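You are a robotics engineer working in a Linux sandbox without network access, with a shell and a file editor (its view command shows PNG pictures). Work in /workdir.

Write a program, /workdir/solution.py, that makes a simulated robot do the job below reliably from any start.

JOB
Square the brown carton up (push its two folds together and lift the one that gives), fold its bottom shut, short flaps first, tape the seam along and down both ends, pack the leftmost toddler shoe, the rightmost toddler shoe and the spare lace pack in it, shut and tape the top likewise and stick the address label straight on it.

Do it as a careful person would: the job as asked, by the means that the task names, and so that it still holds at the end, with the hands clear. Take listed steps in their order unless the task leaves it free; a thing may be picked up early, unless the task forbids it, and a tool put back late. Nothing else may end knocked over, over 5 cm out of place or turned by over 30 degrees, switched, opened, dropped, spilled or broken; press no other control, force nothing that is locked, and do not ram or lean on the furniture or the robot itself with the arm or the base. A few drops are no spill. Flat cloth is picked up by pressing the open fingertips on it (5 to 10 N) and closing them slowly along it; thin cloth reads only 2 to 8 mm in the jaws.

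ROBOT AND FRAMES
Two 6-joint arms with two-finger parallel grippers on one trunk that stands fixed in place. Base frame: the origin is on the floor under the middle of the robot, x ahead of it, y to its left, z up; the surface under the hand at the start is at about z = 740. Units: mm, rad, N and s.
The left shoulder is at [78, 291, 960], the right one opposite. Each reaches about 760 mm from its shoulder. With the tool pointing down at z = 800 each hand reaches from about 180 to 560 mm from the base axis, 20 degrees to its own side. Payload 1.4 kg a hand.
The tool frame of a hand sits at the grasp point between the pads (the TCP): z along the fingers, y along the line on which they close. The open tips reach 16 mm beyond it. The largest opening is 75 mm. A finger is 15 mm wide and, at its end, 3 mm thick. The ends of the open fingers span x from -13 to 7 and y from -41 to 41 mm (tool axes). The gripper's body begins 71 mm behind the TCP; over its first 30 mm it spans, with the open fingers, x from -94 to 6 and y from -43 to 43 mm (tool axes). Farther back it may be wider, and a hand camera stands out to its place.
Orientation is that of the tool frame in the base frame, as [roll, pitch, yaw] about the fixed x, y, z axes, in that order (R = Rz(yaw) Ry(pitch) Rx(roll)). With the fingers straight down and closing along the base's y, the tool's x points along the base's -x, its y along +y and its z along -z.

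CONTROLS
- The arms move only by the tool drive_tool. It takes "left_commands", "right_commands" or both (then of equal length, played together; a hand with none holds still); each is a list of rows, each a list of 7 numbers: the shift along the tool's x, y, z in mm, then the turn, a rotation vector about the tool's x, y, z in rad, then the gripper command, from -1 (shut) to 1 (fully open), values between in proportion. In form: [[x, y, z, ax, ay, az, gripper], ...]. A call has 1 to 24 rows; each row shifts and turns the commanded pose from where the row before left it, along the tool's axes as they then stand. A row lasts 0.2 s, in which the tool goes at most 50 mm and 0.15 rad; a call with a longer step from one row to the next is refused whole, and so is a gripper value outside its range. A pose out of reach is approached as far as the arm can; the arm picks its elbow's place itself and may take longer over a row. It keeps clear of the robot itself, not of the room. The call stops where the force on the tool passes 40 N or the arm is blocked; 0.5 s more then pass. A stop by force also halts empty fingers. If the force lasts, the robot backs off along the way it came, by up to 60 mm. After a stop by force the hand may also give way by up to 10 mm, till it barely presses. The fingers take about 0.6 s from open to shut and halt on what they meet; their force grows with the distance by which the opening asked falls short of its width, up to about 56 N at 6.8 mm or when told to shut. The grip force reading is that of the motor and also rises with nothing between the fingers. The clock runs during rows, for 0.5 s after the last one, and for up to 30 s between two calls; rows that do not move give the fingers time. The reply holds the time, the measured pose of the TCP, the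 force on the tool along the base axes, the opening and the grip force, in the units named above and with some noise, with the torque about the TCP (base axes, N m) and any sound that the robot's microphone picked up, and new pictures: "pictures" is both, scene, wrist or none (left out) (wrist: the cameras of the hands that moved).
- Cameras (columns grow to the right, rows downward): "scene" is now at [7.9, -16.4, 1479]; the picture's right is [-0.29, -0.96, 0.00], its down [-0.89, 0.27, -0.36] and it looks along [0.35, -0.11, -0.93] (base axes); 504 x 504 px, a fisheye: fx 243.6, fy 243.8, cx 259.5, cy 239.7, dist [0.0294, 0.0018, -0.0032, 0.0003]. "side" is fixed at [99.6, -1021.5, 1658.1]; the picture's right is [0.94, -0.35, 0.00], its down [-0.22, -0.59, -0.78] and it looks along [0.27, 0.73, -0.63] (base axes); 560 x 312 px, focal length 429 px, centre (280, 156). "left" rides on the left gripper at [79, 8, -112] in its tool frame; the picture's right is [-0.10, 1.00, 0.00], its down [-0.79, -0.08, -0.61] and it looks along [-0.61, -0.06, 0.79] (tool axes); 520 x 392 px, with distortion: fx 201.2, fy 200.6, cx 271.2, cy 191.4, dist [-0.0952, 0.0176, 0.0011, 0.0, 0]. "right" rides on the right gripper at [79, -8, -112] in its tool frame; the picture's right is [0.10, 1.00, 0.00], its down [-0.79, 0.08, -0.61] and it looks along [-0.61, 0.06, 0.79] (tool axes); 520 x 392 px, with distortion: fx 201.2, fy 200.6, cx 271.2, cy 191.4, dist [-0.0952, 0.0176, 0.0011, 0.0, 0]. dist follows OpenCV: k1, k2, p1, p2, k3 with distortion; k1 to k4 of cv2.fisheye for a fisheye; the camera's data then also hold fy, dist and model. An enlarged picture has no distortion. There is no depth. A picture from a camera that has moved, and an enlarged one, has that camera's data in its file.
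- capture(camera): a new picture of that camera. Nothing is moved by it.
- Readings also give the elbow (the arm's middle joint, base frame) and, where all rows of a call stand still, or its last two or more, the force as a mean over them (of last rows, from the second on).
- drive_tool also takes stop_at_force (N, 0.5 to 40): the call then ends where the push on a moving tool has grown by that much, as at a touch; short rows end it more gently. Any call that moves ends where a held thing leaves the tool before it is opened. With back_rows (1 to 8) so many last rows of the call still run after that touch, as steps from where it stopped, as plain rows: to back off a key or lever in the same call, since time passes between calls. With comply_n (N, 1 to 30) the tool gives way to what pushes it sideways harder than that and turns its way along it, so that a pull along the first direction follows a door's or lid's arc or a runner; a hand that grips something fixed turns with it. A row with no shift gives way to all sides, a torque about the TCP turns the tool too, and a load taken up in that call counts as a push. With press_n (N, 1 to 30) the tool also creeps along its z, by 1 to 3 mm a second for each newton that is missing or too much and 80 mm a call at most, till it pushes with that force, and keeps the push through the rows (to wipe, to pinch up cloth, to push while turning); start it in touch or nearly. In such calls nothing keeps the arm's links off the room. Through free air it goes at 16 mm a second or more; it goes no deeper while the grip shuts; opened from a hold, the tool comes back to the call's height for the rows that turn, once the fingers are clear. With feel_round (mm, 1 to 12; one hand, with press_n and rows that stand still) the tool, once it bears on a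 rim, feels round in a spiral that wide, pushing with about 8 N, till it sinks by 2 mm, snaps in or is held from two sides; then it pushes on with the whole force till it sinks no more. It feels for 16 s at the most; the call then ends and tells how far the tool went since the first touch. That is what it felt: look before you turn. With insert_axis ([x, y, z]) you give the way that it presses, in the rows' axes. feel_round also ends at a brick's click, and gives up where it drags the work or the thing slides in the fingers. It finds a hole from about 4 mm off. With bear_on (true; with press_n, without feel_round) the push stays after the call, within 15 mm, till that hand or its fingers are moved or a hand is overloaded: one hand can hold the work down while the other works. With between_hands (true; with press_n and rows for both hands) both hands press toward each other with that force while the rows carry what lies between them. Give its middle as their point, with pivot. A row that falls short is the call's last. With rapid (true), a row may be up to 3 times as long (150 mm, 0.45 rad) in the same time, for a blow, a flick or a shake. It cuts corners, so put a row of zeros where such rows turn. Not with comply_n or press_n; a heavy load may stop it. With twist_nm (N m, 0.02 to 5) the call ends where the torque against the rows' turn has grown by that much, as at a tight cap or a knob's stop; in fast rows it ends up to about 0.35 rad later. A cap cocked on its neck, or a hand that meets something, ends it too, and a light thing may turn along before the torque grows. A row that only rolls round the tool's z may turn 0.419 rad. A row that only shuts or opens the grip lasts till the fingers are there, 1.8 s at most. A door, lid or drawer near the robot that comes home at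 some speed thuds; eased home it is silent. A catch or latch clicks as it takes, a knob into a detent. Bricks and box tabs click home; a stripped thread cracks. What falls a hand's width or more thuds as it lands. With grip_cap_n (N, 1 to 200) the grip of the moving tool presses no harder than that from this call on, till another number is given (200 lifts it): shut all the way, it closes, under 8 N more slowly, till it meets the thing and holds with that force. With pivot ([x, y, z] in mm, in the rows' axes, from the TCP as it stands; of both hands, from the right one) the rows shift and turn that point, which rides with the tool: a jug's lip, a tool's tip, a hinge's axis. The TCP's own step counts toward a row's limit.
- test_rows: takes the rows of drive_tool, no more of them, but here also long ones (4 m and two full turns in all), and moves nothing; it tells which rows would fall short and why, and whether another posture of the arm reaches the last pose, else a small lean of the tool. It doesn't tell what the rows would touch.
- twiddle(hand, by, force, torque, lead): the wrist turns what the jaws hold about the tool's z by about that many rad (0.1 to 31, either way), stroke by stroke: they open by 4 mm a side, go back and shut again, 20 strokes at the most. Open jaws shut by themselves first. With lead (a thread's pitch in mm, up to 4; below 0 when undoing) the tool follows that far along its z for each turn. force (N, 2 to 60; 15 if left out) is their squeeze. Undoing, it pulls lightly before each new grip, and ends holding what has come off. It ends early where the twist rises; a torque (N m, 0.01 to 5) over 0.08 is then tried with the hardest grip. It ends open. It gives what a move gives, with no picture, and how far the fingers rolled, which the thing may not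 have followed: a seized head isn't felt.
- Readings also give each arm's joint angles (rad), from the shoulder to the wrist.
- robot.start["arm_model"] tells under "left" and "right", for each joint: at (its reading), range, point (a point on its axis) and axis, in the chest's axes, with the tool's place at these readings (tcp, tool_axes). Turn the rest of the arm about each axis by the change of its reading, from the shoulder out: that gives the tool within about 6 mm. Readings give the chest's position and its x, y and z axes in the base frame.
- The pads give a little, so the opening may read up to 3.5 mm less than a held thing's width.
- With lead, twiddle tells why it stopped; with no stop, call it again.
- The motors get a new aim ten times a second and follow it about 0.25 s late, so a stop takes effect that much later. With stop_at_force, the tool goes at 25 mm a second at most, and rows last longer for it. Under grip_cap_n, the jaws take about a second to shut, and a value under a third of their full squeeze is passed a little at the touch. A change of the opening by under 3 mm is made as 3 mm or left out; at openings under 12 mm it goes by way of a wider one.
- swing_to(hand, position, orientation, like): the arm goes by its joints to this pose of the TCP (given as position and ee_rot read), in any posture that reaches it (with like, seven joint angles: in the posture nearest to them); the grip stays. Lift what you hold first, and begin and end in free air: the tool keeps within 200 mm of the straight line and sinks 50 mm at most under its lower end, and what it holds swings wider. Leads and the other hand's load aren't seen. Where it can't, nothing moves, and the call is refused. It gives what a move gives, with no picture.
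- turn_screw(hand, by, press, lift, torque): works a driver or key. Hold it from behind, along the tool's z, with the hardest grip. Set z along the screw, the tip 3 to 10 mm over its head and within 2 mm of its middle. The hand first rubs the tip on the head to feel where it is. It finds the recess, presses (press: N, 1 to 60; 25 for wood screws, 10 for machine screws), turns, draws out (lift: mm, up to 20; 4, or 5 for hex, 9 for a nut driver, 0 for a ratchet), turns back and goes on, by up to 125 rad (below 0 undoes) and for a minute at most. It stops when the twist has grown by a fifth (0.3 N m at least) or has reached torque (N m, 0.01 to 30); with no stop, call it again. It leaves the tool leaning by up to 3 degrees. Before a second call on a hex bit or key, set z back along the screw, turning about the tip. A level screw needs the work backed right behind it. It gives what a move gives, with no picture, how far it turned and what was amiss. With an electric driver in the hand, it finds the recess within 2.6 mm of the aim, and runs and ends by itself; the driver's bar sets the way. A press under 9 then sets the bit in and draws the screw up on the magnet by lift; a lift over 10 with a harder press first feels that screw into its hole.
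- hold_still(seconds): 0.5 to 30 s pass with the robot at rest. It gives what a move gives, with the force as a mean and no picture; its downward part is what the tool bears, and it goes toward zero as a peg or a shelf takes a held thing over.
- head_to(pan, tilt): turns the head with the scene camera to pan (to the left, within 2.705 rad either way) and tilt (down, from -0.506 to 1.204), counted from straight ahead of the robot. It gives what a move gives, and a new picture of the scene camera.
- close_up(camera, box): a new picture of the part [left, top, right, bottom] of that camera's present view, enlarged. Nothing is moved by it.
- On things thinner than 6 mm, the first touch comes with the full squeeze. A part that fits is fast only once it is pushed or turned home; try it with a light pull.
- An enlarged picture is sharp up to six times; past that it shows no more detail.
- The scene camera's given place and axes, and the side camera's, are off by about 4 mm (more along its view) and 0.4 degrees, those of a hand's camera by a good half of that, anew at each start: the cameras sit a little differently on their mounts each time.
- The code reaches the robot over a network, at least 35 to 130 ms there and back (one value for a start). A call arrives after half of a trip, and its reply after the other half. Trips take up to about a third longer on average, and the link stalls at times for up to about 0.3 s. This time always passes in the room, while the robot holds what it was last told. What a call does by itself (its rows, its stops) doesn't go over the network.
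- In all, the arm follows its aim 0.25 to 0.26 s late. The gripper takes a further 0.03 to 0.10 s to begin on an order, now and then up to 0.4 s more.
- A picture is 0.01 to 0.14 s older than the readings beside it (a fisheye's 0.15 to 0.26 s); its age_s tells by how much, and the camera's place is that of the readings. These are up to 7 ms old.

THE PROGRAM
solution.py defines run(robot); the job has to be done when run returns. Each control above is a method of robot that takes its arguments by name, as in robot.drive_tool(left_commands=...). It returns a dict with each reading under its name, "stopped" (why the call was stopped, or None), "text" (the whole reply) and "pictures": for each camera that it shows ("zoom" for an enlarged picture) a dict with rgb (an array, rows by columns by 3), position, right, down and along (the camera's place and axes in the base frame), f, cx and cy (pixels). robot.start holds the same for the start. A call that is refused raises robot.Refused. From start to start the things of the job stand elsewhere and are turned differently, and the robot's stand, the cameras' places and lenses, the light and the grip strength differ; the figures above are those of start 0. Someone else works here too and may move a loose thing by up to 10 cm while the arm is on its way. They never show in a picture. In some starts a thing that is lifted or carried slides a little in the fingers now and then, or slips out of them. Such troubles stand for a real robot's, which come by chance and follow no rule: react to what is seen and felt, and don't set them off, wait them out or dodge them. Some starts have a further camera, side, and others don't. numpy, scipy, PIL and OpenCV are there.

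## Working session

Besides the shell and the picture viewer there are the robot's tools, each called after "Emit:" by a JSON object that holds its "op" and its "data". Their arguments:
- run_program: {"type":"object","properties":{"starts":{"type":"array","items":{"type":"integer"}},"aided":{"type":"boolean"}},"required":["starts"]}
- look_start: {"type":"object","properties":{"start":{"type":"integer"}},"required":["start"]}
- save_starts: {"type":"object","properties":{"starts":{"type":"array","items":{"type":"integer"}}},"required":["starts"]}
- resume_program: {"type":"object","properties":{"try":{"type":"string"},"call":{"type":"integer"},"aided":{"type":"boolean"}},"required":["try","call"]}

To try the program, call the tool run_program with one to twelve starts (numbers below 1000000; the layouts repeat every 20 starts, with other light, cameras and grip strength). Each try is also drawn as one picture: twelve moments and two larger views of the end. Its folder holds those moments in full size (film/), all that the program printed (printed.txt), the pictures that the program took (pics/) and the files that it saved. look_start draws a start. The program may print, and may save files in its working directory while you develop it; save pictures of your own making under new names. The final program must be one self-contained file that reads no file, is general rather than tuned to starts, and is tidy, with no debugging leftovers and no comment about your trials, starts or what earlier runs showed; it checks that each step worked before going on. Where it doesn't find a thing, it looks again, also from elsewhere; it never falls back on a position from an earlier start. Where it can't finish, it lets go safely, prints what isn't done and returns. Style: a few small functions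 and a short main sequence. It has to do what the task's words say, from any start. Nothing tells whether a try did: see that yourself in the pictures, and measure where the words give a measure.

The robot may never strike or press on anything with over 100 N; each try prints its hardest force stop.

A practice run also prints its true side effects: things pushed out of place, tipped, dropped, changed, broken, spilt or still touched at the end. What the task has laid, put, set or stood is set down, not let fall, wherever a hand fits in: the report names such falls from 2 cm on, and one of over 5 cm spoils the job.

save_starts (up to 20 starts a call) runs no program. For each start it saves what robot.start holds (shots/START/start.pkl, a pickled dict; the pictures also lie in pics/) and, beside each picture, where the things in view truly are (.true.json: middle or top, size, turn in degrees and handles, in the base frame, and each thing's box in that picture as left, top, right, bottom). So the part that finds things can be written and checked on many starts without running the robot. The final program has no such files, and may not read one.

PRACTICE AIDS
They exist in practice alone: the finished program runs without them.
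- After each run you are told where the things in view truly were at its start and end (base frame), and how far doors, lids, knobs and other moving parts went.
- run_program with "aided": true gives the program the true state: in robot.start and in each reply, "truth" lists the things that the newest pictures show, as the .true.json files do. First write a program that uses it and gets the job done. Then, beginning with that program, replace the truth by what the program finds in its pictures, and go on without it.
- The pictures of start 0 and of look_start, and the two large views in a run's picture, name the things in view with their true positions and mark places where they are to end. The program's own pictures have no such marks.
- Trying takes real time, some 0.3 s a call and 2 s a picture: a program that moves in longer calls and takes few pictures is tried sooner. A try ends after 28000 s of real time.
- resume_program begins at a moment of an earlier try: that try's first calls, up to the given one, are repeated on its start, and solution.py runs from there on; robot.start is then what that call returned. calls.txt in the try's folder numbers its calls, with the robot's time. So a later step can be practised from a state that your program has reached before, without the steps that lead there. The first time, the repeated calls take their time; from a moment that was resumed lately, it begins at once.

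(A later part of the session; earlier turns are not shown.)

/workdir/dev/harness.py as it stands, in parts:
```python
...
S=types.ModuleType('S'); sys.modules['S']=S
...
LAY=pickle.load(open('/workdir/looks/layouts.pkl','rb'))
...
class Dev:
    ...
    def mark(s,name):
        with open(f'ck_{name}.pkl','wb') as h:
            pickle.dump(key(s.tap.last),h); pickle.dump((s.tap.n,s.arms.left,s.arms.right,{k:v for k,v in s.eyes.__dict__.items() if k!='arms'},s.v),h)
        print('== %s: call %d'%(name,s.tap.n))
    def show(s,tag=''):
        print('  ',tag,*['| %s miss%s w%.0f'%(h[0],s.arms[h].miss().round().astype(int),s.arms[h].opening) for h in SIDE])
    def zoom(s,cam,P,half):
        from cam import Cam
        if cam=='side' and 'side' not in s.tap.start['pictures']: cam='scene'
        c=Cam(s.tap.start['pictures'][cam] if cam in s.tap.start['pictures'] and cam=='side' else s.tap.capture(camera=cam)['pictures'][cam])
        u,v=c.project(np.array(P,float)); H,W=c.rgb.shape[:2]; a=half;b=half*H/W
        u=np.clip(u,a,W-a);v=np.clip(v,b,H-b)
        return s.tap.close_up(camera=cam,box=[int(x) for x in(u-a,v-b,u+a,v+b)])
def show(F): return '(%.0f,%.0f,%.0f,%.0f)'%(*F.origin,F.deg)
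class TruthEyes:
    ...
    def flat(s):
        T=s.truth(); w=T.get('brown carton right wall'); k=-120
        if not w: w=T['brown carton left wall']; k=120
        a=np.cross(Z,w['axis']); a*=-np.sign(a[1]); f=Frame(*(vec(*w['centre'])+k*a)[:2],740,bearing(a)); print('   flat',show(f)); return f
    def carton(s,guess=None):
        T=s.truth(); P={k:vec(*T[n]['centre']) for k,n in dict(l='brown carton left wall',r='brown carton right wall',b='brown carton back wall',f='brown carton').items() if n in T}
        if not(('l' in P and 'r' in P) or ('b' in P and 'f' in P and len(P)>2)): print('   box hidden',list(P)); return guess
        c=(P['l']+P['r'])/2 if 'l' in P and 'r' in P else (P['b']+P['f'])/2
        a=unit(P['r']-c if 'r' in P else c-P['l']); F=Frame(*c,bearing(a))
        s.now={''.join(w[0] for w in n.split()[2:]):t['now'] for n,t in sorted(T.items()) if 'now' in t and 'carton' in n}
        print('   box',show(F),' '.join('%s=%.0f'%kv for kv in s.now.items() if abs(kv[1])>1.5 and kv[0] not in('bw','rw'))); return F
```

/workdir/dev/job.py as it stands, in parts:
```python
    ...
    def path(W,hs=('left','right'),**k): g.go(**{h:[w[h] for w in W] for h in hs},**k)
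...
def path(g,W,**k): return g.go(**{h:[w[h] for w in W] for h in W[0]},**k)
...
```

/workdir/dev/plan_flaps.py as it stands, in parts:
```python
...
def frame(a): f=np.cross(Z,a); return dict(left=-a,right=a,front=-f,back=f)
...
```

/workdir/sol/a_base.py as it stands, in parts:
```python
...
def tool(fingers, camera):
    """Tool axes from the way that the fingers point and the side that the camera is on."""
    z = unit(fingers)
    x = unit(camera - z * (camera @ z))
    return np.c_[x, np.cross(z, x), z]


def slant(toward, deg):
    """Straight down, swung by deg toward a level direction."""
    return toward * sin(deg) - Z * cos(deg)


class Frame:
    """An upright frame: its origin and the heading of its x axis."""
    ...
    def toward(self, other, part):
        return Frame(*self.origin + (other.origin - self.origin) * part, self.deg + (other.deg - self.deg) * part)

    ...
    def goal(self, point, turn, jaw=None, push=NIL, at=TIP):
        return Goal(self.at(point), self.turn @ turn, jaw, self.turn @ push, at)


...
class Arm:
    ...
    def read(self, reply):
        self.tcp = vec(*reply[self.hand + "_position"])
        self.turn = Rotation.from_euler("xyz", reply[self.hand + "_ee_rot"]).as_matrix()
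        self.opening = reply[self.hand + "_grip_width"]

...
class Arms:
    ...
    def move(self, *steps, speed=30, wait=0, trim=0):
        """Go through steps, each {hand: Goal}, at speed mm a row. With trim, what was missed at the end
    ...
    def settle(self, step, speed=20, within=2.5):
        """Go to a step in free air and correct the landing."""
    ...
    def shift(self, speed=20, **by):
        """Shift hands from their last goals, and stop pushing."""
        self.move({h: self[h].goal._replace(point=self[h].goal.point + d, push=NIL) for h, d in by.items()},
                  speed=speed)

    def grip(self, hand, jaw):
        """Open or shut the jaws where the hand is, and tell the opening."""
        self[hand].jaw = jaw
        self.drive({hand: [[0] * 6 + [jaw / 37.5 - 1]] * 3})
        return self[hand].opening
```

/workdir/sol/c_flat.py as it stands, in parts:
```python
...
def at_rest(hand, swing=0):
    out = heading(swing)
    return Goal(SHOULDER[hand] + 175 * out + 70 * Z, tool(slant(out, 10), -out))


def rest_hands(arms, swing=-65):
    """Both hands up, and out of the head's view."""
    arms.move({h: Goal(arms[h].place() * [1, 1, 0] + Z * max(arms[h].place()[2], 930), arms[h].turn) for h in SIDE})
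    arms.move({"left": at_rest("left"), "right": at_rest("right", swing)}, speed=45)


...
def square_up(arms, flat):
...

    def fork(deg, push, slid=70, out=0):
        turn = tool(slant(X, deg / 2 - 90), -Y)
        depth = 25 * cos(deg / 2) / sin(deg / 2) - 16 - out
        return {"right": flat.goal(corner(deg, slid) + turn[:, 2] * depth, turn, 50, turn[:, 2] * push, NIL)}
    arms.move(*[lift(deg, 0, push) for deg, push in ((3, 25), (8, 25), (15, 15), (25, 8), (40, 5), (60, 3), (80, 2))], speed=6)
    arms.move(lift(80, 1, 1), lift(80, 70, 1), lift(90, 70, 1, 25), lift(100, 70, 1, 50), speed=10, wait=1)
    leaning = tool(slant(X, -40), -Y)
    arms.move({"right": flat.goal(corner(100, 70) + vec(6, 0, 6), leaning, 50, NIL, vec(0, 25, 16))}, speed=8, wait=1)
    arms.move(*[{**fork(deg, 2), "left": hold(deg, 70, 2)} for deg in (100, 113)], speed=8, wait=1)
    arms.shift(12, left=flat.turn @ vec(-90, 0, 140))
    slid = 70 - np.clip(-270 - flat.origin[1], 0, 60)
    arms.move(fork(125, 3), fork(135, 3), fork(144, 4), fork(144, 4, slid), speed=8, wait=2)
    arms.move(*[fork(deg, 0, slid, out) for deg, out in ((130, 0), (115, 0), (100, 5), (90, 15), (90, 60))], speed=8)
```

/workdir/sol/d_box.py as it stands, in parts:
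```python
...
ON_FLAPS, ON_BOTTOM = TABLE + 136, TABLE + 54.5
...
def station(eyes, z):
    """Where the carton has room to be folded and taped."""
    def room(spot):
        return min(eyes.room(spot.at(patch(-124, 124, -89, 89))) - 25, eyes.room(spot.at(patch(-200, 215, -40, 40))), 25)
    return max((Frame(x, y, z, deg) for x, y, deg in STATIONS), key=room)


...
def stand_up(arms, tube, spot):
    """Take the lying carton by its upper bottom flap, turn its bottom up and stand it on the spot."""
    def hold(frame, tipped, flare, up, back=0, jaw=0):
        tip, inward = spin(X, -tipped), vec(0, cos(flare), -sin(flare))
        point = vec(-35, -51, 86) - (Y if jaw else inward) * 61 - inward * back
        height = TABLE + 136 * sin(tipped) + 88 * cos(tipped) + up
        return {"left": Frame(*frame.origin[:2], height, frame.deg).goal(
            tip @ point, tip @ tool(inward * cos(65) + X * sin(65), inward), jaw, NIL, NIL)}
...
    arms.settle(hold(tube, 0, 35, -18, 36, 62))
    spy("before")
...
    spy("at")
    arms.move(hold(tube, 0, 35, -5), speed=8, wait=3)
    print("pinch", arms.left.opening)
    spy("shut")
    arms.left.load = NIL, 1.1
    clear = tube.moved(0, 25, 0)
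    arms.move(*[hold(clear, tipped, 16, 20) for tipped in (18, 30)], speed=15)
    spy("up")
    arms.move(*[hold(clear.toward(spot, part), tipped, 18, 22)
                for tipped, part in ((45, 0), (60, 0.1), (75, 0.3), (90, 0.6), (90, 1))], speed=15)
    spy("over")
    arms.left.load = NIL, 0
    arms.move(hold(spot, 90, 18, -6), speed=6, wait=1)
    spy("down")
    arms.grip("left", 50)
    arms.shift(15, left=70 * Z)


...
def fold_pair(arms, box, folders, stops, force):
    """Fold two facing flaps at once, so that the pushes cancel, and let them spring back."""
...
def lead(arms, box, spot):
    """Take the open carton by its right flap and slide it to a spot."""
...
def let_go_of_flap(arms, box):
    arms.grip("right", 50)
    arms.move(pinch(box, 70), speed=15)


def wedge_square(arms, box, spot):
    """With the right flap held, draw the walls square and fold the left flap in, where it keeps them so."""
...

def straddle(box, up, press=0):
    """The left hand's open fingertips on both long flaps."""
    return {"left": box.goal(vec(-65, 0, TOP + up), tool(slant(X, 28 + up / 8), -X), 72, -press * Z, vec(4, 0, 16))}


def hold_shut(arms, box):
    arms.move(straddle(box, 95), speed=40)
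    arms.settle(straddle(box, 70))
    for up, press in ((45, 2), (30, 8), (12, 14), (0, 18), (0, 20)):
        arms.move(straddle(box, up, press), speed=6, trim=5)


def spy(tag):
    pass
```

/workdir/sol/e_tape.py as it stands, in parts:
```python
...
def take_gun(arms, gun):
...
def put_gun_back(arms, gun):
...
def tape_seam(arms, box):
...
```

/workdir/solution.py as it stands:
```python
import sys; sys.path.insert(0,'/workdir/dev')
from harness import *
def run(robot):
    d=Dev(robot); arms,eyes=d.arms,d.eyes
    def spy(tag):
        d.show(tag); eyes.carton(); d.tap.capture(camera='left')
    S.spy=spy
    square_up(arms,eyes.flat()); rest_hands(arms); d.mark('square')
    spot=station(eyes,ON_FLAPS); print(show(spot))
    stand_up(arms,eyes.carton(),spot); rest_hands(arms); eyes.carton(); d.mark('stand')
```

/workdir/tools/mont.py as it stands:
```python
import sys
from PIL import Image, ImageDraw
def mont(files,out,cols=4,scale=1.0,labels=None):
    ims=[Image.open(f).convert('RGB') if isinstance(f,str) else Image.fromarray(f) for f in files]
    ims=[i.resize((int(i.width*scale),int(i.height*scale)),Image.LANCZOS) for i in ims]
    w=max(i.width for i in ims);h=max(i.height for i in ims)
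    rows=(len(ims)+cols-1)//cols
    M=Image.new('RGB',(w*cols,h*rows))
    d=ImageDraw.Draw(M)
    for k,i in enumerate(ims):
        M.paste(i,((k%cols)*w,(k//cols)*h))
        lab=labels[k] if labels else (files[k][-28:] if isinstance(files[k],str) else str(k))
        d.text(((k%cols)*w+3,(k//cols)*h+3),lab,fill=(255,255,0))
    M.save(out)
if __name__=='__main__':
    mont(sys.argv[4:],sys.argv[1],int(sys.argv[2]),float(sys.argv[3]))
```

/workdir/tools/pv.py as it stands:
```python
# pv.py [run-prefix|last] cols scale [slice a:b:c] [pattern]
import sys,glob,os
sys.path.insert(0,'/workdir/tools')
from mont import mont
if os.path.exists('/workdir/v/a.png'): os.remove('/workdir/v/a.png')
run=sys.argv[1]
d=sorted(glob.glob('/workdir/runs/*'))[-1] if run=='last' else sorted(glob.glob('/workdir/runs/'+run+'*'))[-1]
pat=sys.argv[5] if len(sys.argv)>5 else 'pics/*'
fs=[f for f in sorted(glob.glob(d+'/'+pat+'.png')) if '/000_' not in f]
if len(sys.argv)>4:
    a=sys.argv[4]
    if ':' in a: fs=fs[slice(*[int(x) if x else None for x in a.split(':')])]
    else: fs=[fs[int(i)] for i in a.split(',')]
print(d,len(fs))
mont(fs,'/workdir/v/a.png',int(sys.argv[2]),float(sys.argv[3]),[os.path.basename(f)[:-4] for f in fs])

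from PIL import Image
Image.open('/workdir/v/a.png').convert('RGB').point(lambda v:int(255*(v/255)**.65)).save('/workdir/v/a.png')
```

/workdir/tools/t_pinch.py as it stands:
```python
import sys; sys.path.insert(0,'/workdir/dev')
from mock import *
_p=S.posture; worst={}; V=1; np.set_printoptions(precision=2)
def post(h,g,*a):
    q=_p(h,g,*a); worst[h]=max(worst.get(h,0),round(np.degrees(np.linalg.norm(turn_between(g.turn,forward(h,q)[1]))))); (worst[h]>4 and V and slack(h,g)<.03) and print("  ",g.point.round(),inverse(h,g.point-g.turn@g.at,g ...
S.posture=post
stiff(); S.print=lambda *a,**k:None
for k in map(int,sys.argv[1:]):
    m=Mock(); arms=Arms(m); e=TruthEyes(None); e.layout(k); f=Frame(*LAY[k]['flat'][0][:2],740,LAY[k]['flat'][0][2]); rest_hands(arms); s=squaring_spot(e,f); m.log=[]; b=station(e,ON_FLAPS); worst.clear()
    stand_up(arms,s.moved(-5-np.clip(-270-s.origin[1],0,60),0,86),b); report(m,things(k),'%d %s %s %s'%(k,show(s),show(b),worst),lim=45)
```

Emit:
{"op": "resume_program", "data": {"try": "052_start8", "call": 29, "aided": true}}

```text
start 8: the program ran to its end; ended at 136 s after 54 calls; force stops 0; side effects: lace pack on the floor; shoe carton back top is still touched; shoe carton back bottom is still touched; picture: runs/058_start8/film.png
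truly, at the start (base frame, mm): toddler shoe middle [606.0, -82.0, 771.0], turned -146.0 degrees; brown carton inside top [330.0, -186.0, 828.0], turned -149.0 degrees; toddler shoe middle [529.0, -128.0, 771.0], turned -152.0 degrees; spare lace pack middle [454.0, -3.0, 754.0], turned -85.0 degrees; address label middle [647.0, -244.0, 815.0], turned -149.0 degrees; brown carton back wall middle [208.0, -313.0, 752.0], turned to 178.0 degrees (shut 90.0, open 0.0); brown carton left wall middle [383.0, -206.0, 749.0], turned to 2.0 degrees (shut 90.0, open 0.0); brown carton front top flap middle [402.0, -304.0, 742.0], turned to 0.0 degrees (shut 90.0, open 0.0); brown carton front bottom flap middle [304.0, -144.0, 742.0], turned to 0.0 degrees (shut 90.0, open 0.0); brown carton back top flap middle [257.0, -393.0, 752.0], turned to 0.0 degrees (shut 90.0, open 0.0); brown carton back bottom flap middle [160.0, -233.0, 752.0], turned to 0.0 degrees (shut 90.0, open 0.0); brown carton left top flap middle [430.0, -283.0, 749.0], turned to 0.0 degrees (shut 90.0, open 0.0); brown carton left bottom flap middle [337.0, -129.0, 749.0], turned to 0.0 degrees (shut 90.0, open 0.0); label feeder middle [660.0, -266.0, 777.0], turned -149.0 degrees; carton leaflet middle [504.0, -634.0, 873.0], turned -149.0 degrees; red tape gun middle [59.0, -609.0, 769.0], turned 31.0 degrees
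truly, at the end (base frame, mm): brown carton middle [334.0, 138.0, 922.0], turned 12.0 degrees; toddler shoe middle [613.0, -75.0, 771.0], turned -150.0 degrees; toddler shoe middle [541.0, -37.0, 771.0], turned -168.0 degrees; address label middle [647.0, -244.0, 815.0], turned -149.0 degrees; brown carton back bottom flap middle [315.0, 296.0, 1029.0], turned to 8.2 degrees (shut 90.0, open 0.0); brown carton left bottom flap middle [242.0, 200.0, 1074.0], turned to -1.0 degrees (shut 90.0, open 0.0); brown carton back wall middle [268.0, 296.0, 948.0], turned to 76.2 degrees (shut 90.0, open 0.0); brown carton left wall middle [198.0, 195.0, 996.0], turned to 103.8 degrees (shut 90.0, open 0.0); brown carton front bottom flap middle [381.0, 145.0, 1004.0], turned to 1.2 degrees (shut 90.0, open 0.0); brown carton back top flap middle [221.0, 289.0, 867.0], turned to 1.6 degrees (shut 90.0, open 0.0); brown carton right bottom flap middle [449.0, 246.0, 953.0], turned to -0.0 degrees (shut 90.0, open 0.0); brown carton left top flap middle [155.0, 189.0, 918.0], turned to 2.0 degrees (shut 90.0, open 0.0); brown carton right wall middle [404.0, 240.0, 875.0], turned to 103.8 degrees (shut 90.0, open 0.0); brown carton front top flap middle [288.0, 132.0, 841.0], turned to 0.9 degrees (shut 90.0, open 0.0); brown carton right top flap middle [359.0, 234.0, 797.0], turned to 0.1 degrees (shut 90.0, open 0.0); red tape gun middle [59.0, -609.0, 769.0], turned 31.0 degrees
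truly, parts that move: brown carton back wall turns from 90 (shut) to 0 (open) degrees: 178 at the start, 45 to 178 on the way, 76.2 at the end; brown carton left wall turns from 90 (shut) to 0 (open) degrees: 2 at the start, 2 to 135 on the way, 103.8 at the end; brown carton front top flap turns from 90 (shut) to 0 (open) degrees: 0 at the start, 0 to 0.9 on the way, 0.9 at the end; brown carton front bottom flap turns from 90 (shut) to 0 (open) degrees: 0 at the start, 0 to 1.3 on the way, 1.2 at the end; brown carton back top flap turns from 90 (shut) to 0 (open) degrees: 0 at the start, 0 to 1.6 on the way, 1.6 at the end; brown carton back bottom flap turns from 90 (shut) to 0 (open) degrees: 0 at the start, -2.4 to 8.2 on the way, 8.2 at the end; brown carton left top flap turns from 90 (shut) to 0 (open) degrees: 0 at the start, 0 to 2 on the way, 2 at the end; brown carton left bottom flap turns from 90 (shut) to 0 (open) degrees: 0 at the start, -1 to 0.2 on the way, -1 at the end
resumed runs/052_start8/ck_laid.pkl
   flat (311,-321,740,-89)
== square: call 49
(385,-235,876,-52)
   box (308,-291,828,-90) lw=84
   before | l miss[ 1 -1  2] w62 | r miss[ 2 -1  0] w50
   box (308,-291,828,-90) lw=84
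   at | l miss[ 0  0 -1] w62 | r miss[ 2 -1  0] w50
   box (308,-291,828,-90) lw=84
pinch 33.3
   shut | l miss[ 1 -3 14] w33 | r miss[ 2 -1  0] w50
   box (314,-282,840,-87) lw=80
   up | l miss[1 0 7] w33 | r miss[ 2 -1  0] w50
   box (333,-296,900,-84) lw=80
   over | l miss[-1  0  5] w32 | r miss[ 2 -1  0] w50
   box (420,-222,882,-36) lw=79
   down | l miss[ -1   1 -12] w32 | r miss[ 2 -1  0] w50
   box (420,-223,876,-34) lw=75
   ! 81 heard: thud
   box (301,218,936,12) bbf=8 btf=2 ltf=2 lw=104
== stand: call 83
```

```bash
cd /workdir; python3 tools/pv.py last 3 0.7 0:6 'pics/*left*'
```

```text
/workdir/runs/058_start8 6
```

View /workdir/v/a.png

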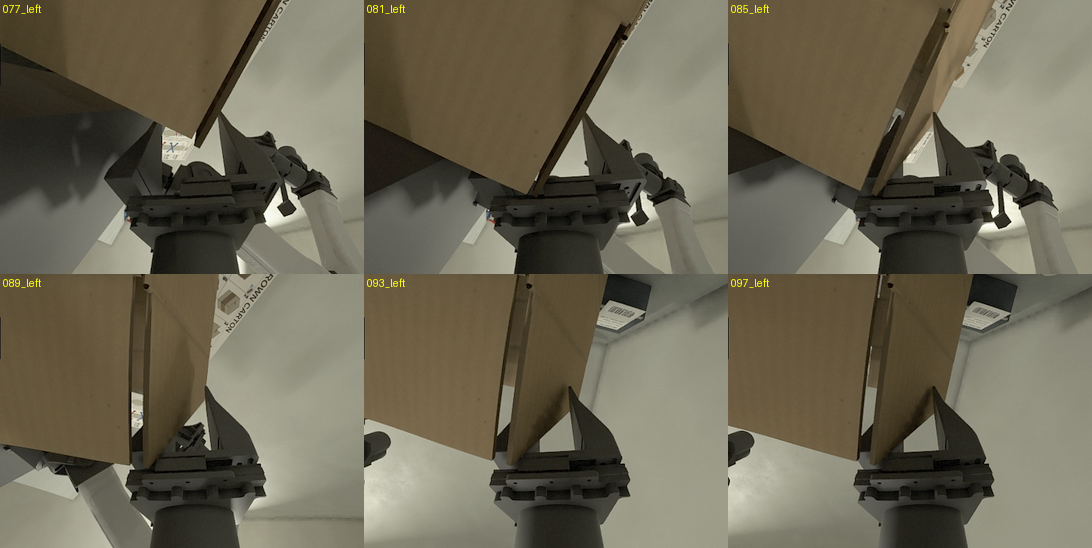

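```bash
cd /workdir; python3 - <<'E'
s=open('sol/d_box.py').read()
s=s.replace("inward * cos(65) + X * sin(65)","inward * cos(58) + X * sin(58)")
s=s.replace("point = vec(-35, -51, 86) - (Y if jaw else inward) * 61 - inward * back","point = vec(-28, -113, 86) - inward * back")
s=s.replace("hold(tube, 0, 35, -5)","hold(tube, 0, 35, 14)").replace("hold(clear, tipped, 16, 20)","hold(clear, tipped, 8, 22)").replace("tipped, 18, 22)","tipped, 8, 22)").replace("hold(spot, 90, 18, -6)","hold(spot, 90, 6, -6)")
s=s.replace('''arms.grip("left", 50)
    arms.shift(15, left=70 * Z)''','''arms.grip("left", 62)
    arms.move(hold(spot, 90, 6, 100, jaw=62), speed=15)
    spy("off")''')
open('sol/d_box.py','w').write(s)
E
python3 tools/t_pinch.py 0 5 10 19; sed -i "s/    square_up(arms,eyes.flat()); rest_hands(arms); d.mark('square')//" solution.py
```

```text
0 (312,-234,740,-90) (405,-150,876,-38) {'left': 0} hands 27@0 ql 31@0 qr 20@0 mast 6@1 plate 21@2
5 (312,-330,740,-90) (370,-255,876,-55) {'left': 0} hands -2@0 ql 30@0 qr 20@0 mast 6@1 plate 21@2
10 (320,-74,740,-90) (455,-105,876,-38) {'left': 0} ql 31@0 qr 20@0 mast 28@1 plate 22@1
19 (400,-154,740,-90) (440,-140,876,-42) {'left': 0} ql 32@0 qr 20@0
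```

Emit:
{"op": "resume_program", "data": {"try": "058_start8", "call": 49, "aided": true}}

```text
start 8: the program crashed; ended at 110 s after 3 calls; force stops 0; side effects: none; picture: runs/059_start8/film.png
truly, at the start (base frame, mm): toddler shoe middle [606.0, -82.0, 771.0], turned -146.0 degrees; brown carton inside top [330.0, -186.0, 828.0], turned -149.0 degrees; toddler shoe middle [529.0, -128.0, 771.0], turned -152.0 degrees; spare lace pack middle [454.0, -3.0, 754.0], turned -85.0 degrees; address label middle [647.0, -244.0, 815.0], turned -149.0 degrees; brown carton back wall middle [208.0, -313.0, 752.0], turned to 178.0 degrees (shut 90.0, open 0.0); brown carton left wall middle [383.0, -206.0, 749.0], turned to 2.0 degrees (shut 90.0, open 0.0); brown carton front top flap middle [402.0, -304.0, 742.0], turned to 0.0 degrees (shut 90.0, open 0.0); brown carton front bottom flap middle [304.0, -144.0, 742.0], turned to 0.0 degrees (shut 90.0, open 0.0); brown carton back top flap middle [257.0, -393.0, 752.0], turned to 0.0 degrees (shut 90.0, open 0.0); brown carton back bottom flap middle [160.0, -233.0, 752.0], turned to 0.0 degrees (shut 90.0, open 0.0); brown carton left top flap middle [430.0, -283.0, 749.0], turned to 0.0 degrees (shut 90.0, open 0.0); brown carton left bottom flap middle [337.0, -129.0, 749.0], turned to 0.0 degrees (shut 90.0, open 0.0); label feeder middle [660.0, -266.0, 777.0], turned -149.0 degrees; carton leaflet middle [504.0, -634.0, 873.0], turned -149.0 degrees; red tape gun middle [59.0, -609.0, 769.0], turned 31.0 degrees
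truly, at the end (base frame, mm): brown carton middle [308.0, -283.0, 742.0], turned -90.0 degrees; toddler shoe middle [606.0, -82.0, 771.0], turned -146.0 degrees; toddler shoe middle [529.0, -128.0, 771.0], turned -152.0 degrees; spare lace pack middle [454.0, -3.0, 754.0], turned -85.0 degrees; address label middle [647.0, -244.0, 815.0], turned -149.0 degrees; brown carton back bottom flap middle [214.0, -299.0, 915.0], turned to 0.0 degrees (shut 90.0, open 0.0); brown carton back wall middle [308.0, -300.0, 915.0], turned to 95.7 degrees (shut 90.0, open 0.0); brown carton left bottom flap middle [219.0, -169.0, 828.0], turned to 0.2 degrees (shut 90.0, open 0.0); brown carton left wall middle [309.0, -169.0, 828.0], turned to 84.3 degrees (shut 90.0, open 0.0); brown carton back top flap middle [402.0, -300.0, 914.0], turned to 0.5 degrees (shut 90.0, open 0.0); brown carton right bottom flap middle [217.0, -412.0, 828.0], turned to -0.0 degrees (shut 90.0, open 0.0); brown carton left top flap middle [399.0, -170.0, 828.0], turned to 0.3 degrees (shut 90.0, open 0.0); brown carton front bottom flap middle [214.0, -282.0, 742.0], turned to 0.0 degrees (shut 90.0, open 0.0); brown carton right wall middle [307.0, -413.0, 828.0], turned to 84.3 degrees (shut 90.0, open 0.0); brown carton right top flap middle [397.0, -414.0, 828.0], turned to -0.1 degrees (shut 90.0, open 0.0); brown carton front top flap middle [402.0, -284.0, 742.0], turned to 0.4 degrees (shut 90.0, open 0.0)
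truly, parts that move: brown carton back wall turns from 90 (shut) to 0 (open) degrees: 178 at the start, 45 to 178 on the way, 95.7 at the end; brown carton left wall turns from 90 (shut) to 0 (open) degrees: 2 at the start, 2 to 135 on the way, 84.3 at the end; brown carton front top flap turns from 90 (shut) to 0 (open) degrees: 0 at the start, 0 to 0.4 on the way, 0.4 at the end; brown carton front bottom flap turns from 90 (shut) to 0 (open) degrees: 0 at the start, 0 to 0 on the way, 0 at the end; brown carton back top flap turns from 90 (shut) to 0 (open) degrees: 0 at the start, 0 to 0.5 on the way, 0.5 at the end; brown carton back bottom flap turns from 90 (shut) to 0 (open) degrees: 0 at the start, 0 to 0 on the way, 0 at the end; brown carton left top flap turns from 90 (shut) to 0 (open) degrees: 0 at the start, 0 to 0.3 on the way, 0.3 at the end; brown carton left bottom flap turns from 90 (shut) to 0 (open) degrees: 0 at the start, 0 to 0.2 on the way, 0.2 at the end
resumed runs/058_start8/ck_square.pkl
(385,-235,876,-52)
   box (308,-291,828,-90) lw=84
   ! 52 left hand out of reach, approached as far as the arm can: row 20 (row 20: the arm would meet the other arm; short by 14.0 mm and 0.035 rad) stops so f
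Traceback (most recent call last):
  File "solution.py", line 10, in run
    stand_up(arms,eyes.carton(),spot); rest_hands(arms); eyes.carton(); d.mark('stand')
    ~~~~~~~~^^^^^^^^^^^^^^^^^^^^^^^^^
  File "/workdir/sol/d_box.py", line 45, in stand_up
    arms.move(hold(tube, 0, 35, 55, 30, 62), speed=45)
    ~~~~~~~~~^^^^^^^^^^^^^^^^^^^^^^^^^^^^^^^^^^^^^^^^^
  File "/workdir/sol/a_base.py", line 284, in move
    self.drive(rows)
    ~~~~~~~~~~^^^^^^
  File "/workdir/sol/a_base.py", line 260, in drive
    raise Trouble(reply["stopped"] or "an arm fell short")
S.Trouble: stopped in row 20 (left hand): the arm was blocked (arm near the other arm); the commanded pose is now the measured one
```

```bash
cd /workdir; python3 - <<'E'
s=open('sol/d_box.py').read()
s=s.replace('''        point = vec(-28, -113, 86) - inward * back
''','''        fingers = inward * cos(58) + X * sin(58)
''').replace("tip @ point, tip @ tool(inward * cos(58) + X * sin(58), inward)","tip @ (vec(-28, -113, 86) - fingers * back), tip @ tool(fingers, inward)")
s=s.replace("hold(tube, 0, 35, 55, 30, 62)","hold(tube, 0, 35, 55, 70, 62)").replace("hold(tube, 0, 35, -18, 36, 62)","hold(tube, 0, 35, -18, 70, 62)")
open('sol/d_box.py','w').write(s)
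s=open('sol/c_flat.py').read()
s=s.replace("175 * out + 70 * Z","(175 + abs(swing)) * out + 70 * Z")
s=s.replace("slid = 70 - np.clip(-270 - flat.origin[1], 0, 60)","slid = 70 - np.clip(1.3 * (-255 - flat.origin[1]), 0, 100)")
open('sol/c_flat.py','w').write(s)
E
sed -i 's/-5-np.clip(-270-s.origin\[1\],0,60)/-5-np.clip(-265-s.origin[1],0,70)/' tools/t_pinch.py
python3 tools/t_pinch.py 0 5 10 19; sed -i "s/^    spot=station/    square_up(arms,eyes.flat()); rest_hands(arms); d.mark('square')\n    spot=station/" solution.py
```

```text
0 (312,-234,740,-90) (405,-150,876,-38) {'left': 0} ql 30@0 qr 25@0 mast 10@1 plate 23@1
5 (312,-330,740,-90) (370,-255,876,-55) {'left': 0} hands 25@2 ql 30@0 qr 25@0 mast 5@1 plate 23@2
10 (320,-74,740,-90) (455,-105,876,-38) {'left': 3} ql 20@1 qr 25@0 mast 38@1 plate 23@1
19 (400,-154,740,-90) (440,-140,876,-42) {'left': 0} ql 32@0 qr 25@0
```

Emit:
{"op": "resume_program", "data": {"try": "052_start8", "call": 29, "aided": true}}

```text
start 8: the program crashed; ended at 117 s after 31 calls; force stops 0; side effects: none; picture: runs/060_start8/film.png
truly, at the start (base frame, mm): toddler shoe middle [606.0, -82.0, 771.0], turned -146.0 degrees; brown carton inside top [330.0, -186.0, 828.0], turned -149.0 degrees; toddler shoe middle [529.0, -128.0, 771.0], turned -152.0 degrees; spare lace pack middle [454.0, -3.0, 754.0], turned -85.0 degrees; address label middle [647.0, -244.0, 815.0], turned -149.0 degrees; brown carton back wall middle [208.0, -313.0, 752.0], turned to 178.0 degrees (shut 90.0, open 0.0); brown carton left wall middle [383.0, -206.0, 749.0], turned to 2.0 degrees (shut 90.0, open 0.0); brown carton front top flap middle [402.0, -304.0, 742.0], turned to 0.0 degrees (shut 90.0, open 0.0); brown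 carton front bottom flap middle [304.0, -144.0, 742.0], turned to 0.0 degrees (shut 90.0, open 0.0); brown carton back top flap middle [257.0, -393.0, 752.0], turned to 0.0 degrees (shut 90.0, open 0.0); brown carton back bottom flap middle [160.0, -233.0, 752.0], turned to 0.0 degrees (shut 90.0, open 0.0); brown carton left top flap middle [430.0, -283.0, 749.0], turned to 0.0 degrees (shut 90.0, open 0.0); brown carton left bottom flap middle [337.0, -129.0, 749.0], turned to 0.0 degrees (shut 90.0, open 0.0); label feeder middle [660.0, -266.0, 777.0], turned -149.0 degrees; carton leaflet middle [504.0, -634.0, 873.0], turned -149.0 degrees; red tape gun middle [59.0, -609.0, 769.0], turned 31.0 degrees
truly, at the end (base frame, mm): brown carton middle [313.0, -283.0, 742.0], turned -90.0 degrees; toddler shoe middle [606.0, -82.0, 771.0], turned -146.0 degrees; toddler shoe middle [529.0, -128.0, 771.0], turned -152.0 degrees; spare lace pack middle [454.0, -3.0, 754.0], turned -85.0 degrees; address label middle [647.0, -244.0, 815.0], turned -149.0 degrees; brown carton back bottom flap middle [219.0, -286.0, 915.0], turned to 0.1 degrees (shut 90.0, open 0.0); brown carton back wall middle [313.0, -286.0, 915.0], turned to 91.3 degrees (shut 90.0, open 0.0); brown carton left bottom flap middle [223.0, -163.0, 829.0], turned to 0.2 degrees (shut 90.0, open 0.0); brown carton left wall middle [313.0, -163.0, 829.0], turned to 88.7 degrees (shut 90.0, open 0.0); brown carton front bottom flap middle [219.0, -283.0, 742.0], turned to 0.3 degrees (shut 90.0, open 0.0); brown carton right bottom flap middle [223.0, -406.0, 828.0], turned to -0.0 degrees (shut 90.0, open 0.0); brown carton right wall middle [313.0, -406.0, 829.0], turned to 88.7 degrees (shut 90.0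, open 0.0); brown carton back top flap middle [407.0, -287.0, 915.0], turned to 0.4 degrees (shut 90.0, open 0.0); brown carton left top flap middle [403.0, -163.0, 829.0], turned to 0.4 degrees (shut 90.0, open 0.0); brown carton right top flap middle [402.0, -407.0, 828.0], turned to -0.1 degrees (shut 90.0, open 0.0); brown carton front top flap middle [407.0, -283.0, 742.0], turned to 0.6 degrees (shut 90.0, open 0.0)
truly, parts that move: brown carton back wall turns from 90 (shut) to 0 (open) degrees: 178 at the start, 45 to 178 on the way, 91.3 at the end; brown carton left wall turns from 90 (shut) to 0 (open) degrees: 2 at the start, 2 to 135 on the way, 88.7 at the end; brown carton front top flap turns from 90 (shut) to 0 (open) degrees: 0 at the start, 0 to 0.6 on the way, 0.6 at the end; brown carton front bottom flap turns from 90 (shut) to 0 (open) degrees: 0 at the start, 0 to 0.3 on the way, 0.3 at the end; brown carton back top flap turns from 90 (shut) to 0 (open) degrees: 0 at the start, 0 to 0.4 on the way, 0.4 at the end; brown carton back bottom flap turns from 90 (shut) to 0 (open) degrees: 0 at the start, 0 to 0.1 on the way, 0.1 at the end; brown carton left top flap turns from 90 (shut) to 0 (open) degrees: 0 at the start, 0 to 0.4 on the way, 0.4 at the end; brown carton left bottom flap turns from 90 (shut) to 0 (open) degrees: 0 at the start, 0 to 0.2 on the way, 0.2 at the end
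resumed runs/052_start8/ck_laid.pkl
   flat (311,-321,740,-89)
== square: call 50
(385,-235,876,-52)
   box (313,-284,829,-90) lw=89
   before | l miss[1 0 1] w62 | r miss[0 2 0] w50
   box (313,-284,829,-90) lw=89
   ! 60 left hand out of reach, approached as far as the arm can: row 10 (row 10: the arm would meet the other arm; short by 6.0 mm and 0.0 rad)
Traceback (most recent call last):
  File "solution.py", line 11, in run
    stand_up(arms,eyes.carton(),spot); rest_hands(arms); eyes.carton(); d.mark('stand')
    ~~~~~~~~^^^^^^^^^^^^^^^^^^^^^^^^^
  File "/workdir/sol/d_box.py", line 48, in stand_up
    arms.move(hold(tube, 0, 35, 2, -3, 62), speed=8, trim=3)
    ~~~~~~~~~^^^^^^^^^^^^^^^^^^^^^^^^^^^^^^^^^^^^^^^^^^^^^^^
  File "/workdir/sol/a_base.py", line 284, in move
    self.drive(rows)
    ~~~~~~~~~~^^^^^^
  File "/workdir/sol/a_base.py", line 260, in drive
    raise Trouble(reply["stopped"] or "an arm fell short")
S.Trouble: an arm fell short
```

```bash
cd /workdir
python3 - <<'E'
s=open('sol/c_flat.py').read()
s=s.replace("slid = 70 - np.clip(1.3 * (-255 - flat.origin[1]), 0, 100)","slid = 70 - np.clip(-258 - flat.origin[1], 0, 80)")
s=s.replace("def fork(deg, push, slid=70, out=0):","def fork(deg, push, slid=70, out=0, drag=0):").replace("turn, 50, turn[:, 2] * push, NIL)","turn, 50, turn[:, 2] * push - X * drag, NIL)")
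s=s.replace("fork(144, 4), fork(144, 4, slid), speed=8, wait=2)","fork(143, 3), speed=8, wait=10)\n    arms.move(fork(136, 2, slid, drag=min(2, (70 - slid) / 10)), speed=8, wait=2)")
open('sol/c_flat.py','w').write(s)
E
```

```text
(no output)
```

Emit:
{"op": "resume_program", "data": {"try": "052_start8", "call": 29, "aided": true}}

```text
start 8: the program ran to its end; ended at 141 s after 59 calls; force stops 0; side effects: none; picture: runs/061_start8/film.png
truly, at the start (base frame, mm): toddler shoe middle [606.0, -82.0, 771.0], turned -146.0 degrees; brown carton inside top [330.0, -186.0, 828.0], turned -149.0 degrees; toddler shoe middle [529.0, -128.0, 771.0], turned -152.0 degrees; spare lace pack middle [454.0, -3.0, 754.0], turned -85.0 degrees; address label middle [647.0, -244.0, 815.0], turned -149.0 degrees; brown carton back wall middle [208.0, -313.0, 752.0], turned to 178.0 degrees (shut 90.0, open 0.0); brown carton left wall middle [383.0, -206.0, 749.0], turned to 2.0 degrees (shut 90.0, open 0.0); brown carton front top flap middle [402.0, -304.0, 742.0], turned to 0.0 degrees (shut 90.0, open 0.0); brown carton front bottom flap middle [304.0, -144.0, 742.0], turned to 0.0 degrees (shut 90.0, open 0.0); brown carton back top flap middle [257.0, -393.0, 752.0], turned to 0.0 degrees (shut 90.0, open 0.0); brown carton back bottom flap middle [160.0, -233.0, 752.0], turned to 0.0 degrees (shut 90.0, open 0.0); brown carton left top flap middle [430.0, -283.0, 749.0], turned to 0.0 degrees (shut 90.0, open 0.0); brown carton left bottom flap middle [337.0, -129.0, 749.0], turned to 0.0 degrees (shut 90.0, open 0.0); label feeder middle [660.0, -266.0, 777.0], turned -149.0 degrees; carton leaflet middle [504.0, -634.0, 873.0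], turned -149.0 degrees; red tape gun middle [59.0, -609.0, 769.0], turned 31.0 degrees
truly, at the end (base frame, mm): brown carton middle [304.0, -278.0, 876.0], turned -52.0 degrees; toddler shoe middle [606.0, -82.0, 771.0], turned -146.0 degrees; brown carton inside top [372.0, -225.0, 921.0], turned -52.0 degrees; toddler shoe middle [529.0, -128.0, 771.0], turned -152.0 degrees; spare lace pack middle [454.0, -3.0, 754.0], turned -85.0 degrees; address label middle [647.0, -244.0, 815.0], turned -149.0 degrees; brown carton front bottom flap middle [304.0, -278.0, 970.0], turned to 0.4 degrees (shut 90.0, open 0.0); red tape gun middle [59.0, -609.0, 769.0], turned 31.0 degrees; brown carton right bottom flap middle [453.0, -329.0, 966.0], turned to -0.0 degrees (shut 90.0, open 0.0); brown carton front top flap middle [305.0, -278.0, 783.0], turned to 1.7 degrees (shut 90.0, open 0.0); brown carton right wall middle [453.0, -329.0, 876.0], turned to 83.5 degrees (shut 90.0, open 0.0); brown carton left bottom flap middle [303.0, -137.0, 966.0], turned to 0.2 degrees (shut 90.0, open 0.0); carton leaflet middle [504.0, -634.0, 873.0], turned -149.0 degrees; brown carton right top flap middle [453.0, -329.0, 787.0], turned to -0.1 degrees (shut 90.0, open 0.0); brown carton left wall middle [303.0, -137.0, 876.0], turned to 83.5 degrees (shut 90.0, open 0.0); brown carton back bottom flap middle [456.0, -183.0, 970.0], turned to -8.2 degrees (shut 90.0, open 0.0)
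truly, parts that move: brown carton back wall turns from 90 (shut) to 0 (open) degrees: 178 at the start, 45 to 178 on the way, 96.5 at the end; brown carton left wall turns from 90 (shut) to 0 (open) degrees: 2 at the start, 2 to 135 on the way, 83.5 at the end; brown carton front top flap turns from 90 (shut) to 0 (open) degrees: 0 at the start, 0 to 1.7 on the way, 1.7 at the end; brown carton front bottom flap turns from 90 (shut) to 0 (open) degrees: 0 at the start, 0 to 0.4 on the way, 0.4 at the end; brown carton back top flap turns from 90 (shut) to 0 (open) degrees: 0 at the start, 0 to 0.5 on the way, 0.3 at the end; brown carton back bottom flap turns from 90 (shut) to 0 (open) degrees: 0 at the start, -27.1 to 0.1 on the way, -8.2 at the end; brown carton left top flap turns from 90 (shut) to 0 (open) degrees: 0 at the start, 0 to 0 on the way, 0 at the end; brown carton left bottom flap turns from 90 (shut) to 0 (open) degrees: 0 at the start, 0 to 0.2 on the way, 0.2 at the end
resumed runs/052_start8/ck_laid.pkl
   flat (311,-321,740,-89)
== square: call 50
(385,-235,876,-52)
   box (310,-282,829,-91) lw=89
   before | l miss[-1  0  2] w62 | r miss[0 3 0] w50
   box (310,-282,829,-91) lw=89
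   at | l miss[-1  1 -4] w62 | r miss[0 3 0] w50
   box (310,-282,829,-91) lw=89
pinch 2.7
   shut | l miss[ -2   7 -25] w3 | r miss[0 3 0] w50
   box (308,-283,829,-91) bbf=-27 lw=88
   up | l miss[ 1 -1  6] w3 | r miss[0 3 0] w50
   box (336,-274,884,-91) bbf=-10 lw=90
   over | l miss[0 2 1] w3 | r miss[0 3 0] w50
   box (376,-232,882,-53) bbf=-9 lw=87
   down | l miss[ -3   4 -13] w3 | r miss[0 3 0] w50
   box (378,-232,876,-52) bbf=-4 lw=84
   off | l miss[0 0 1] w63 | r miss[0 3 0] w50
   box (378,-233,876,-52) bbf=-8 lw=84
   box (378,-233,876,-52) bbf=-8 ftf=2 lw=84
== stand: call 88
```

```bash
cd /workdir
sed -i 's/flat.turn @ vec(-90, 0, 140)/flat.turn @ vec(-130, 0, 200)/' sol/c_flat.py
cat > solution.py <<'E'
import sys; sys.path.insert(0,'/workdir/dev')
from harness import *
def run(robot):
    d=Dev(robot); arms,eyes=d.arms,d.eyes
    def spy(tag):
        d.show(tag); eyes.carton()
    S.spy=spy
    spot=station(eyes,ON_FLAPS); box=eyes.carton()
    lead(arms,box,spot); box=eyes.carton(spot); wedge_square(arms,box,spot); let_go_of_flap(arms,spot); box=eyes.carton(spot); d.mark('wedge')
    fold_pair(arms,box,short_folders,[0,30,60,85,105,120,140,152,158],lambda a:2+a/40); box=eyes.carton(box); d.mark('short')
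    fold_pair(arms,box,long_folders,[0,15,35,55,75,90],lambda a:6.5); box=eyes.carton(box); d.mark('long')
E
```

```text
(no output)
```

Emit:
{"op": "resume_program", "data": {"try": "061_start8", "call": 88, "aided": true}}

```text
start 8: the program ran to its end; ended at 218 s after 81 calls; force stops 0; side effects: none; picture: runs/062_start8/film.png
truly, at the start (base frame, mm): toddler shoe middle [606.0, -82.0, 771.0], turned -146.0 degrees; brown carton inside top [330.0, -186.0, 828.0], turned -149.0 degrees; toddler shoe middle [529.0, -128.0, 771.0], turned -152.0 degrees; spare lace pack middle [454.0, -3.0, 754.0], turned -85.0 degrees; address label middle [647.0, -244.0, 815.0], turned -149.0 degrees; brown carton back wall middle [208.0, -313.0, 752.0], turned to 178.0 degrees (shut 90.0, open 0.0); brown carton left wall middle [383.0, -206.0, 749.0], turned to 2.0 degrees (shut 90.0, open 0.0); brown carton front top flap middle [402.0, -304.0, 742.0], turned to 0.0 degrees (shut 90.0, open 0.0); brown carton front bottom flap middle [304.0, -144.0, 742.0], turned to 0.0 degrees (shut 90.0, open 0.0); brown carton back top flap middle [257.0, -393.0, 752.0], turned to 0.0 degrees (shut 90.0, open 0.0); brown carton back bottom flap middle [160.0, -233.0, 752.0], turned to 0.0 degrees (shut 90.0, open 0.0); brown carton left top flap middle [430.0, -283.0, 749.0], turned to 0.0 degrees (shut 90.0, open 0.0); brown carton left bottom flap middle [337.0, -129.0, 749.0], turned to 0.0 degrees (shut 90.0, open 0.0); label feeder middle [660.0, -266.0, 777.0], turned -149.0 degrees; carton leaflet middle [504.0, -634.0, 873.0], turned -149.0 degrees; red tape gun middle [59.0, -609.0, 769.0], turned 31.0 degrees
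truly, at the end (base frame, mm): brown carton middle [323.0, -226.0, 876.0], turned -58.0 degrees; toddler shoe middle [606.0, -82.0, 771.0], turned -146.0 degrees; brown carton inside top [397.0, -179.0, 921.0], turned -58.0 degrees; toddler shoe middle [529.0, -128.0, 771.0], turned -152.0 degrees; spare lace pack middle [454.0, -3.0, 754.0], turned -85.0 degrees; address label middle [647.0, -244.0, 815.0], turned -149.0 degrees; brown carton back bottom flap middle [447.0, -155.0, 957.0], turned to 45.3 degrees (shut 90.0, open 0.0); brown carton front bottom flap middle [351.0, -208.0, 955.0], turned to 49.0 degrees (shut 90.0, open 0.0); brown carton left bottom flap middle [355.0, -117.0, 923.0], turned to 90.5 degrees (shut 90.0, open 0.0); brown carton right bottom flap middle [442.0, -248.0, 922.0], turned to 92.0 degrees (shut 90.0, open 0.0); brown carton back wall middle [473.0, -138.0, 876.0], turned to 92.3 degrees (shut 90.0, open 0.0); brown carton left wall middle [333.0, -79.0, 876.0], turned to 87.7 degrees (shut 90.0, open 0.0); brown carton right wall middle [464.0, -285.0, 876.0], turned to 87.7 degrees (shut 90.0, open 0.0); brown carton front top flap middle [323.0, -226.0, 783.0], turned to -1.1 degrees (shut 90.0, open 0.0); brown carton back top flap middle [472.0, -139.0, 783.0], turned to 1.8 degrees (shut 90.0, open 0.0); brown carton left top flap middle [333.0, -79.0, 787.0], turned to 0.0 degrees (shut 90.0, open 0.0)
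truly, parts that move: brown carton back wall turns from 90 (shut) to 0 (open) degrees: 178 at the start, 45 to 178 on the way, 92.3 at the end; brown carton left wall turns from 90 (shut) to 0 (open) degrees: 2 at the start, 2 to 135 on the way, 87.7 at the end; brown carton front top flap turns from 90 (shut) to 0 (open) degrees: 0 at the start, -3.1 to 1.5 on the way, -1.1 at the end; brown carton front bottom flap turns from 90 (shut) to 0 (open) degrees: 0 at the start, -3 to 90.3 on the way, 49 at the end; brown carton back top flap turns from 90 (shut) to 0 (open) degrees: 0 at the start, 0 to 11.3 on the way, 1.8 at the end; brown carton back bottom flap turns from 90 (shut) to 0 (open) degrees: 0 at the start, -27.1 to 83.7 on the way, 45.3 at the end; brown carton left top flap turns from 90 (shut) to 0 (open) degrees: 0 at the start, 0 to 0 on the way, 0 at the end; brown carton left bottom flap turns from 90 (shut) to 0 (open) degrees: 0 at the start, 0 to 157.1 on the way, 90.5 at the end
resumed runs/061_start8/ck_stand.pkl
   box (378,-230,876,-52) bbf=-10 lw=83
   box (378,-226,876,-51) bbf=-10 lw=84 rbf=-6
   wedge | l miss[ 7 -5 -1] w40 | r miss[-2  2  1] w3
   box (384,-232,876,-52) bbf=-10 fbf=-3 lbf=49 lw=85 rbf=-4
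   box (386,-232,876,-52) bbf=-10 lbf=23 lw=85
== wedge: call 109
   0 | l miss[1 2 2] w0 | r miss[-1  2  0] w0
   box (382,-227,876,-52) bbf=-10 lbf=23 lw=85
   30 | l miss[ 5 -2  3] w0 | r miss[-1  3 -1] w0
   box (374,-220,876,-53) bbf=-10 lbf=42 lw=86 rbf=15
   60 | l miss[  9 -10   1] w0 | r miss[-11  10  -6] w0
   box (376,-220,876,-53) bbf=-10 fbf=-3 lbf=66 lw=86 rbf=36
   85 | l miss[-4  5  6] w0 | r miss[-4  1 -2] w0
   box (373,-214,876,-53) bbf=-10 lbf=94 lw=88 rbf=86
   105 | l miss[0 0 6] w0 | r miss[14 -6  6] w0
   box (372,-212,876,-53) bbf=-10 lbf=109 lw=88 rbf=116
   120 | l miss[ 1 -2  8] w0 | r miss[7 0 3] w0
   box (372,-212,876,-53) bbf=-10 lbf=122 lw=88 rbf=135
   140 | l miss[  8 -15   8] w0 | r miss[-4  4 -4] w0
   box (381,-218,886,-52) btf=3 lbf=155 lw=88 rbf=154
   152 | l miss[ 2 -7 -4] w0 | r miss[-3  1 -6] w0
   box (384,-222,888,-52) btf=3 lbf=157 lw=88 rbf=159
   158 | l miss[ 1  1 -6] w0 | r miss[-2 -1 -8] w0
   box (384,-224,888,-51) btf=4 lbf=157 lw=88 rbf=161
   box (370,-204,876,-52) bbf=-10 lbf=91 lw=89 rbf=92
== short: call 143
   0 | l miss[-7 -5  0] w0 | r miss[3 2 4] w66
   box (368,-206,876,-53) bbf=-8 lbf=90 lw=89 rbf=92
   15 | l miss[ 6  5 -9] w0 | r miss[3 0 3] w66
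   box (366,-202,876,-55) bbf=21 fbf=16 lbf=90 lw=88 rbf=92
   35 | l miss[-12  -5   4] w0 | r miss[5 4 3] w66
   box (366,-203,876,-55) bbf=28 fbf=38 lbf=90 lw=88 rbf=92
   55 | l miss[-10  -5   2] w0 | r miss[8 6 6] w66
   box (364,-204,876,-55) bbf=55 fbf=68 lbf=90 lw=88 rbf=92
   75 | l miss[25  7  5] w0 | r miss[-4  0 -1] w66
   box (374,-198,876,-55) bbf=81 btf=8 fbf=87 ftf=-2 lbf=90 lw=88 rbf=92
   90 | l miss[13  0 -5] w0 | r miss[-14  -4 -14] w66
   box (378,-194,876,-55) bbf=84 btf=11 fbf=90 ftf=-3 lbf=90 lw=88 rbf=92
   box (398,-182,876,-58) bbf=45 btf=2 fbf=49 lbf=90 lw=88 rbf=92
== long: call 169
```

```bash
cd /workdir
python3 - <<'E'
s=open('sol/d_box.py').read()
s=s.replace('''def straddle(box''','''def shove(arms, box, spot):
    """Slide the folded carton to a spot between two fingertips on its end walls."""
    def ends(frame, gap=0, push=0, up=0):
        turns = {"left": tool(slant(X, 30), Y), "right": tool(slant(Y, 30), -Y)}
        return {hand: frame.goal(vec(-k * (127 + gap), 0, 22 + up), turns[hand], 0, k * push * X) for hand, k in SIDE.items()}
    arms.move(ends(box, 25, 0, 110), speed=45)
    arms.settle(ends(box, 20))
    arms.move(ends(box), *[ends(box.toward(spot, part), 0, 5) for part in np.linspace(0, 1, 6)], speed=10, wait=1)
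    arms.move(ends(spot), ends(spot, 20), ends(spot, 25, 0, 110), speed=15)


def straddle(box''')
open('sol/d_box.py','w').write(s)
E
cat > solution.py <<'E'
import sys; sys.path.insert(0,'/workdir/dev')
from harness import *
def run(robot):
    d=Dev(robot); arms,eyes=d.arms,d.eyes
    def spy(tag):
        d.show(tag); eyes.carton(); d.zoom('scene',box.origin+50*Z,70); d.tap.capture(camera='right')
    S.spy=spy
    spot=station(eyes,ON_FLAPS); box=eyes.carton()
    shove(arms,box,spot); rest_hands(arms,0); box=eyes.carton(); d.mark('shove')
    g=LAY[eyes.k]['gun'][0]; gun=Frame(*g[:2],769,g[2])
    take_gun(arms,gun); d.mark('gun')
    hold_shut(arms,box); box=eyes.carton(box); d.mark('hold')
    tape_seam(arms,box); d.mark('taped')
    put_gun_back(arms,gun); rest_hands(arms); spy('end'); d.mark('back')
E
```

```text
(no output)
```

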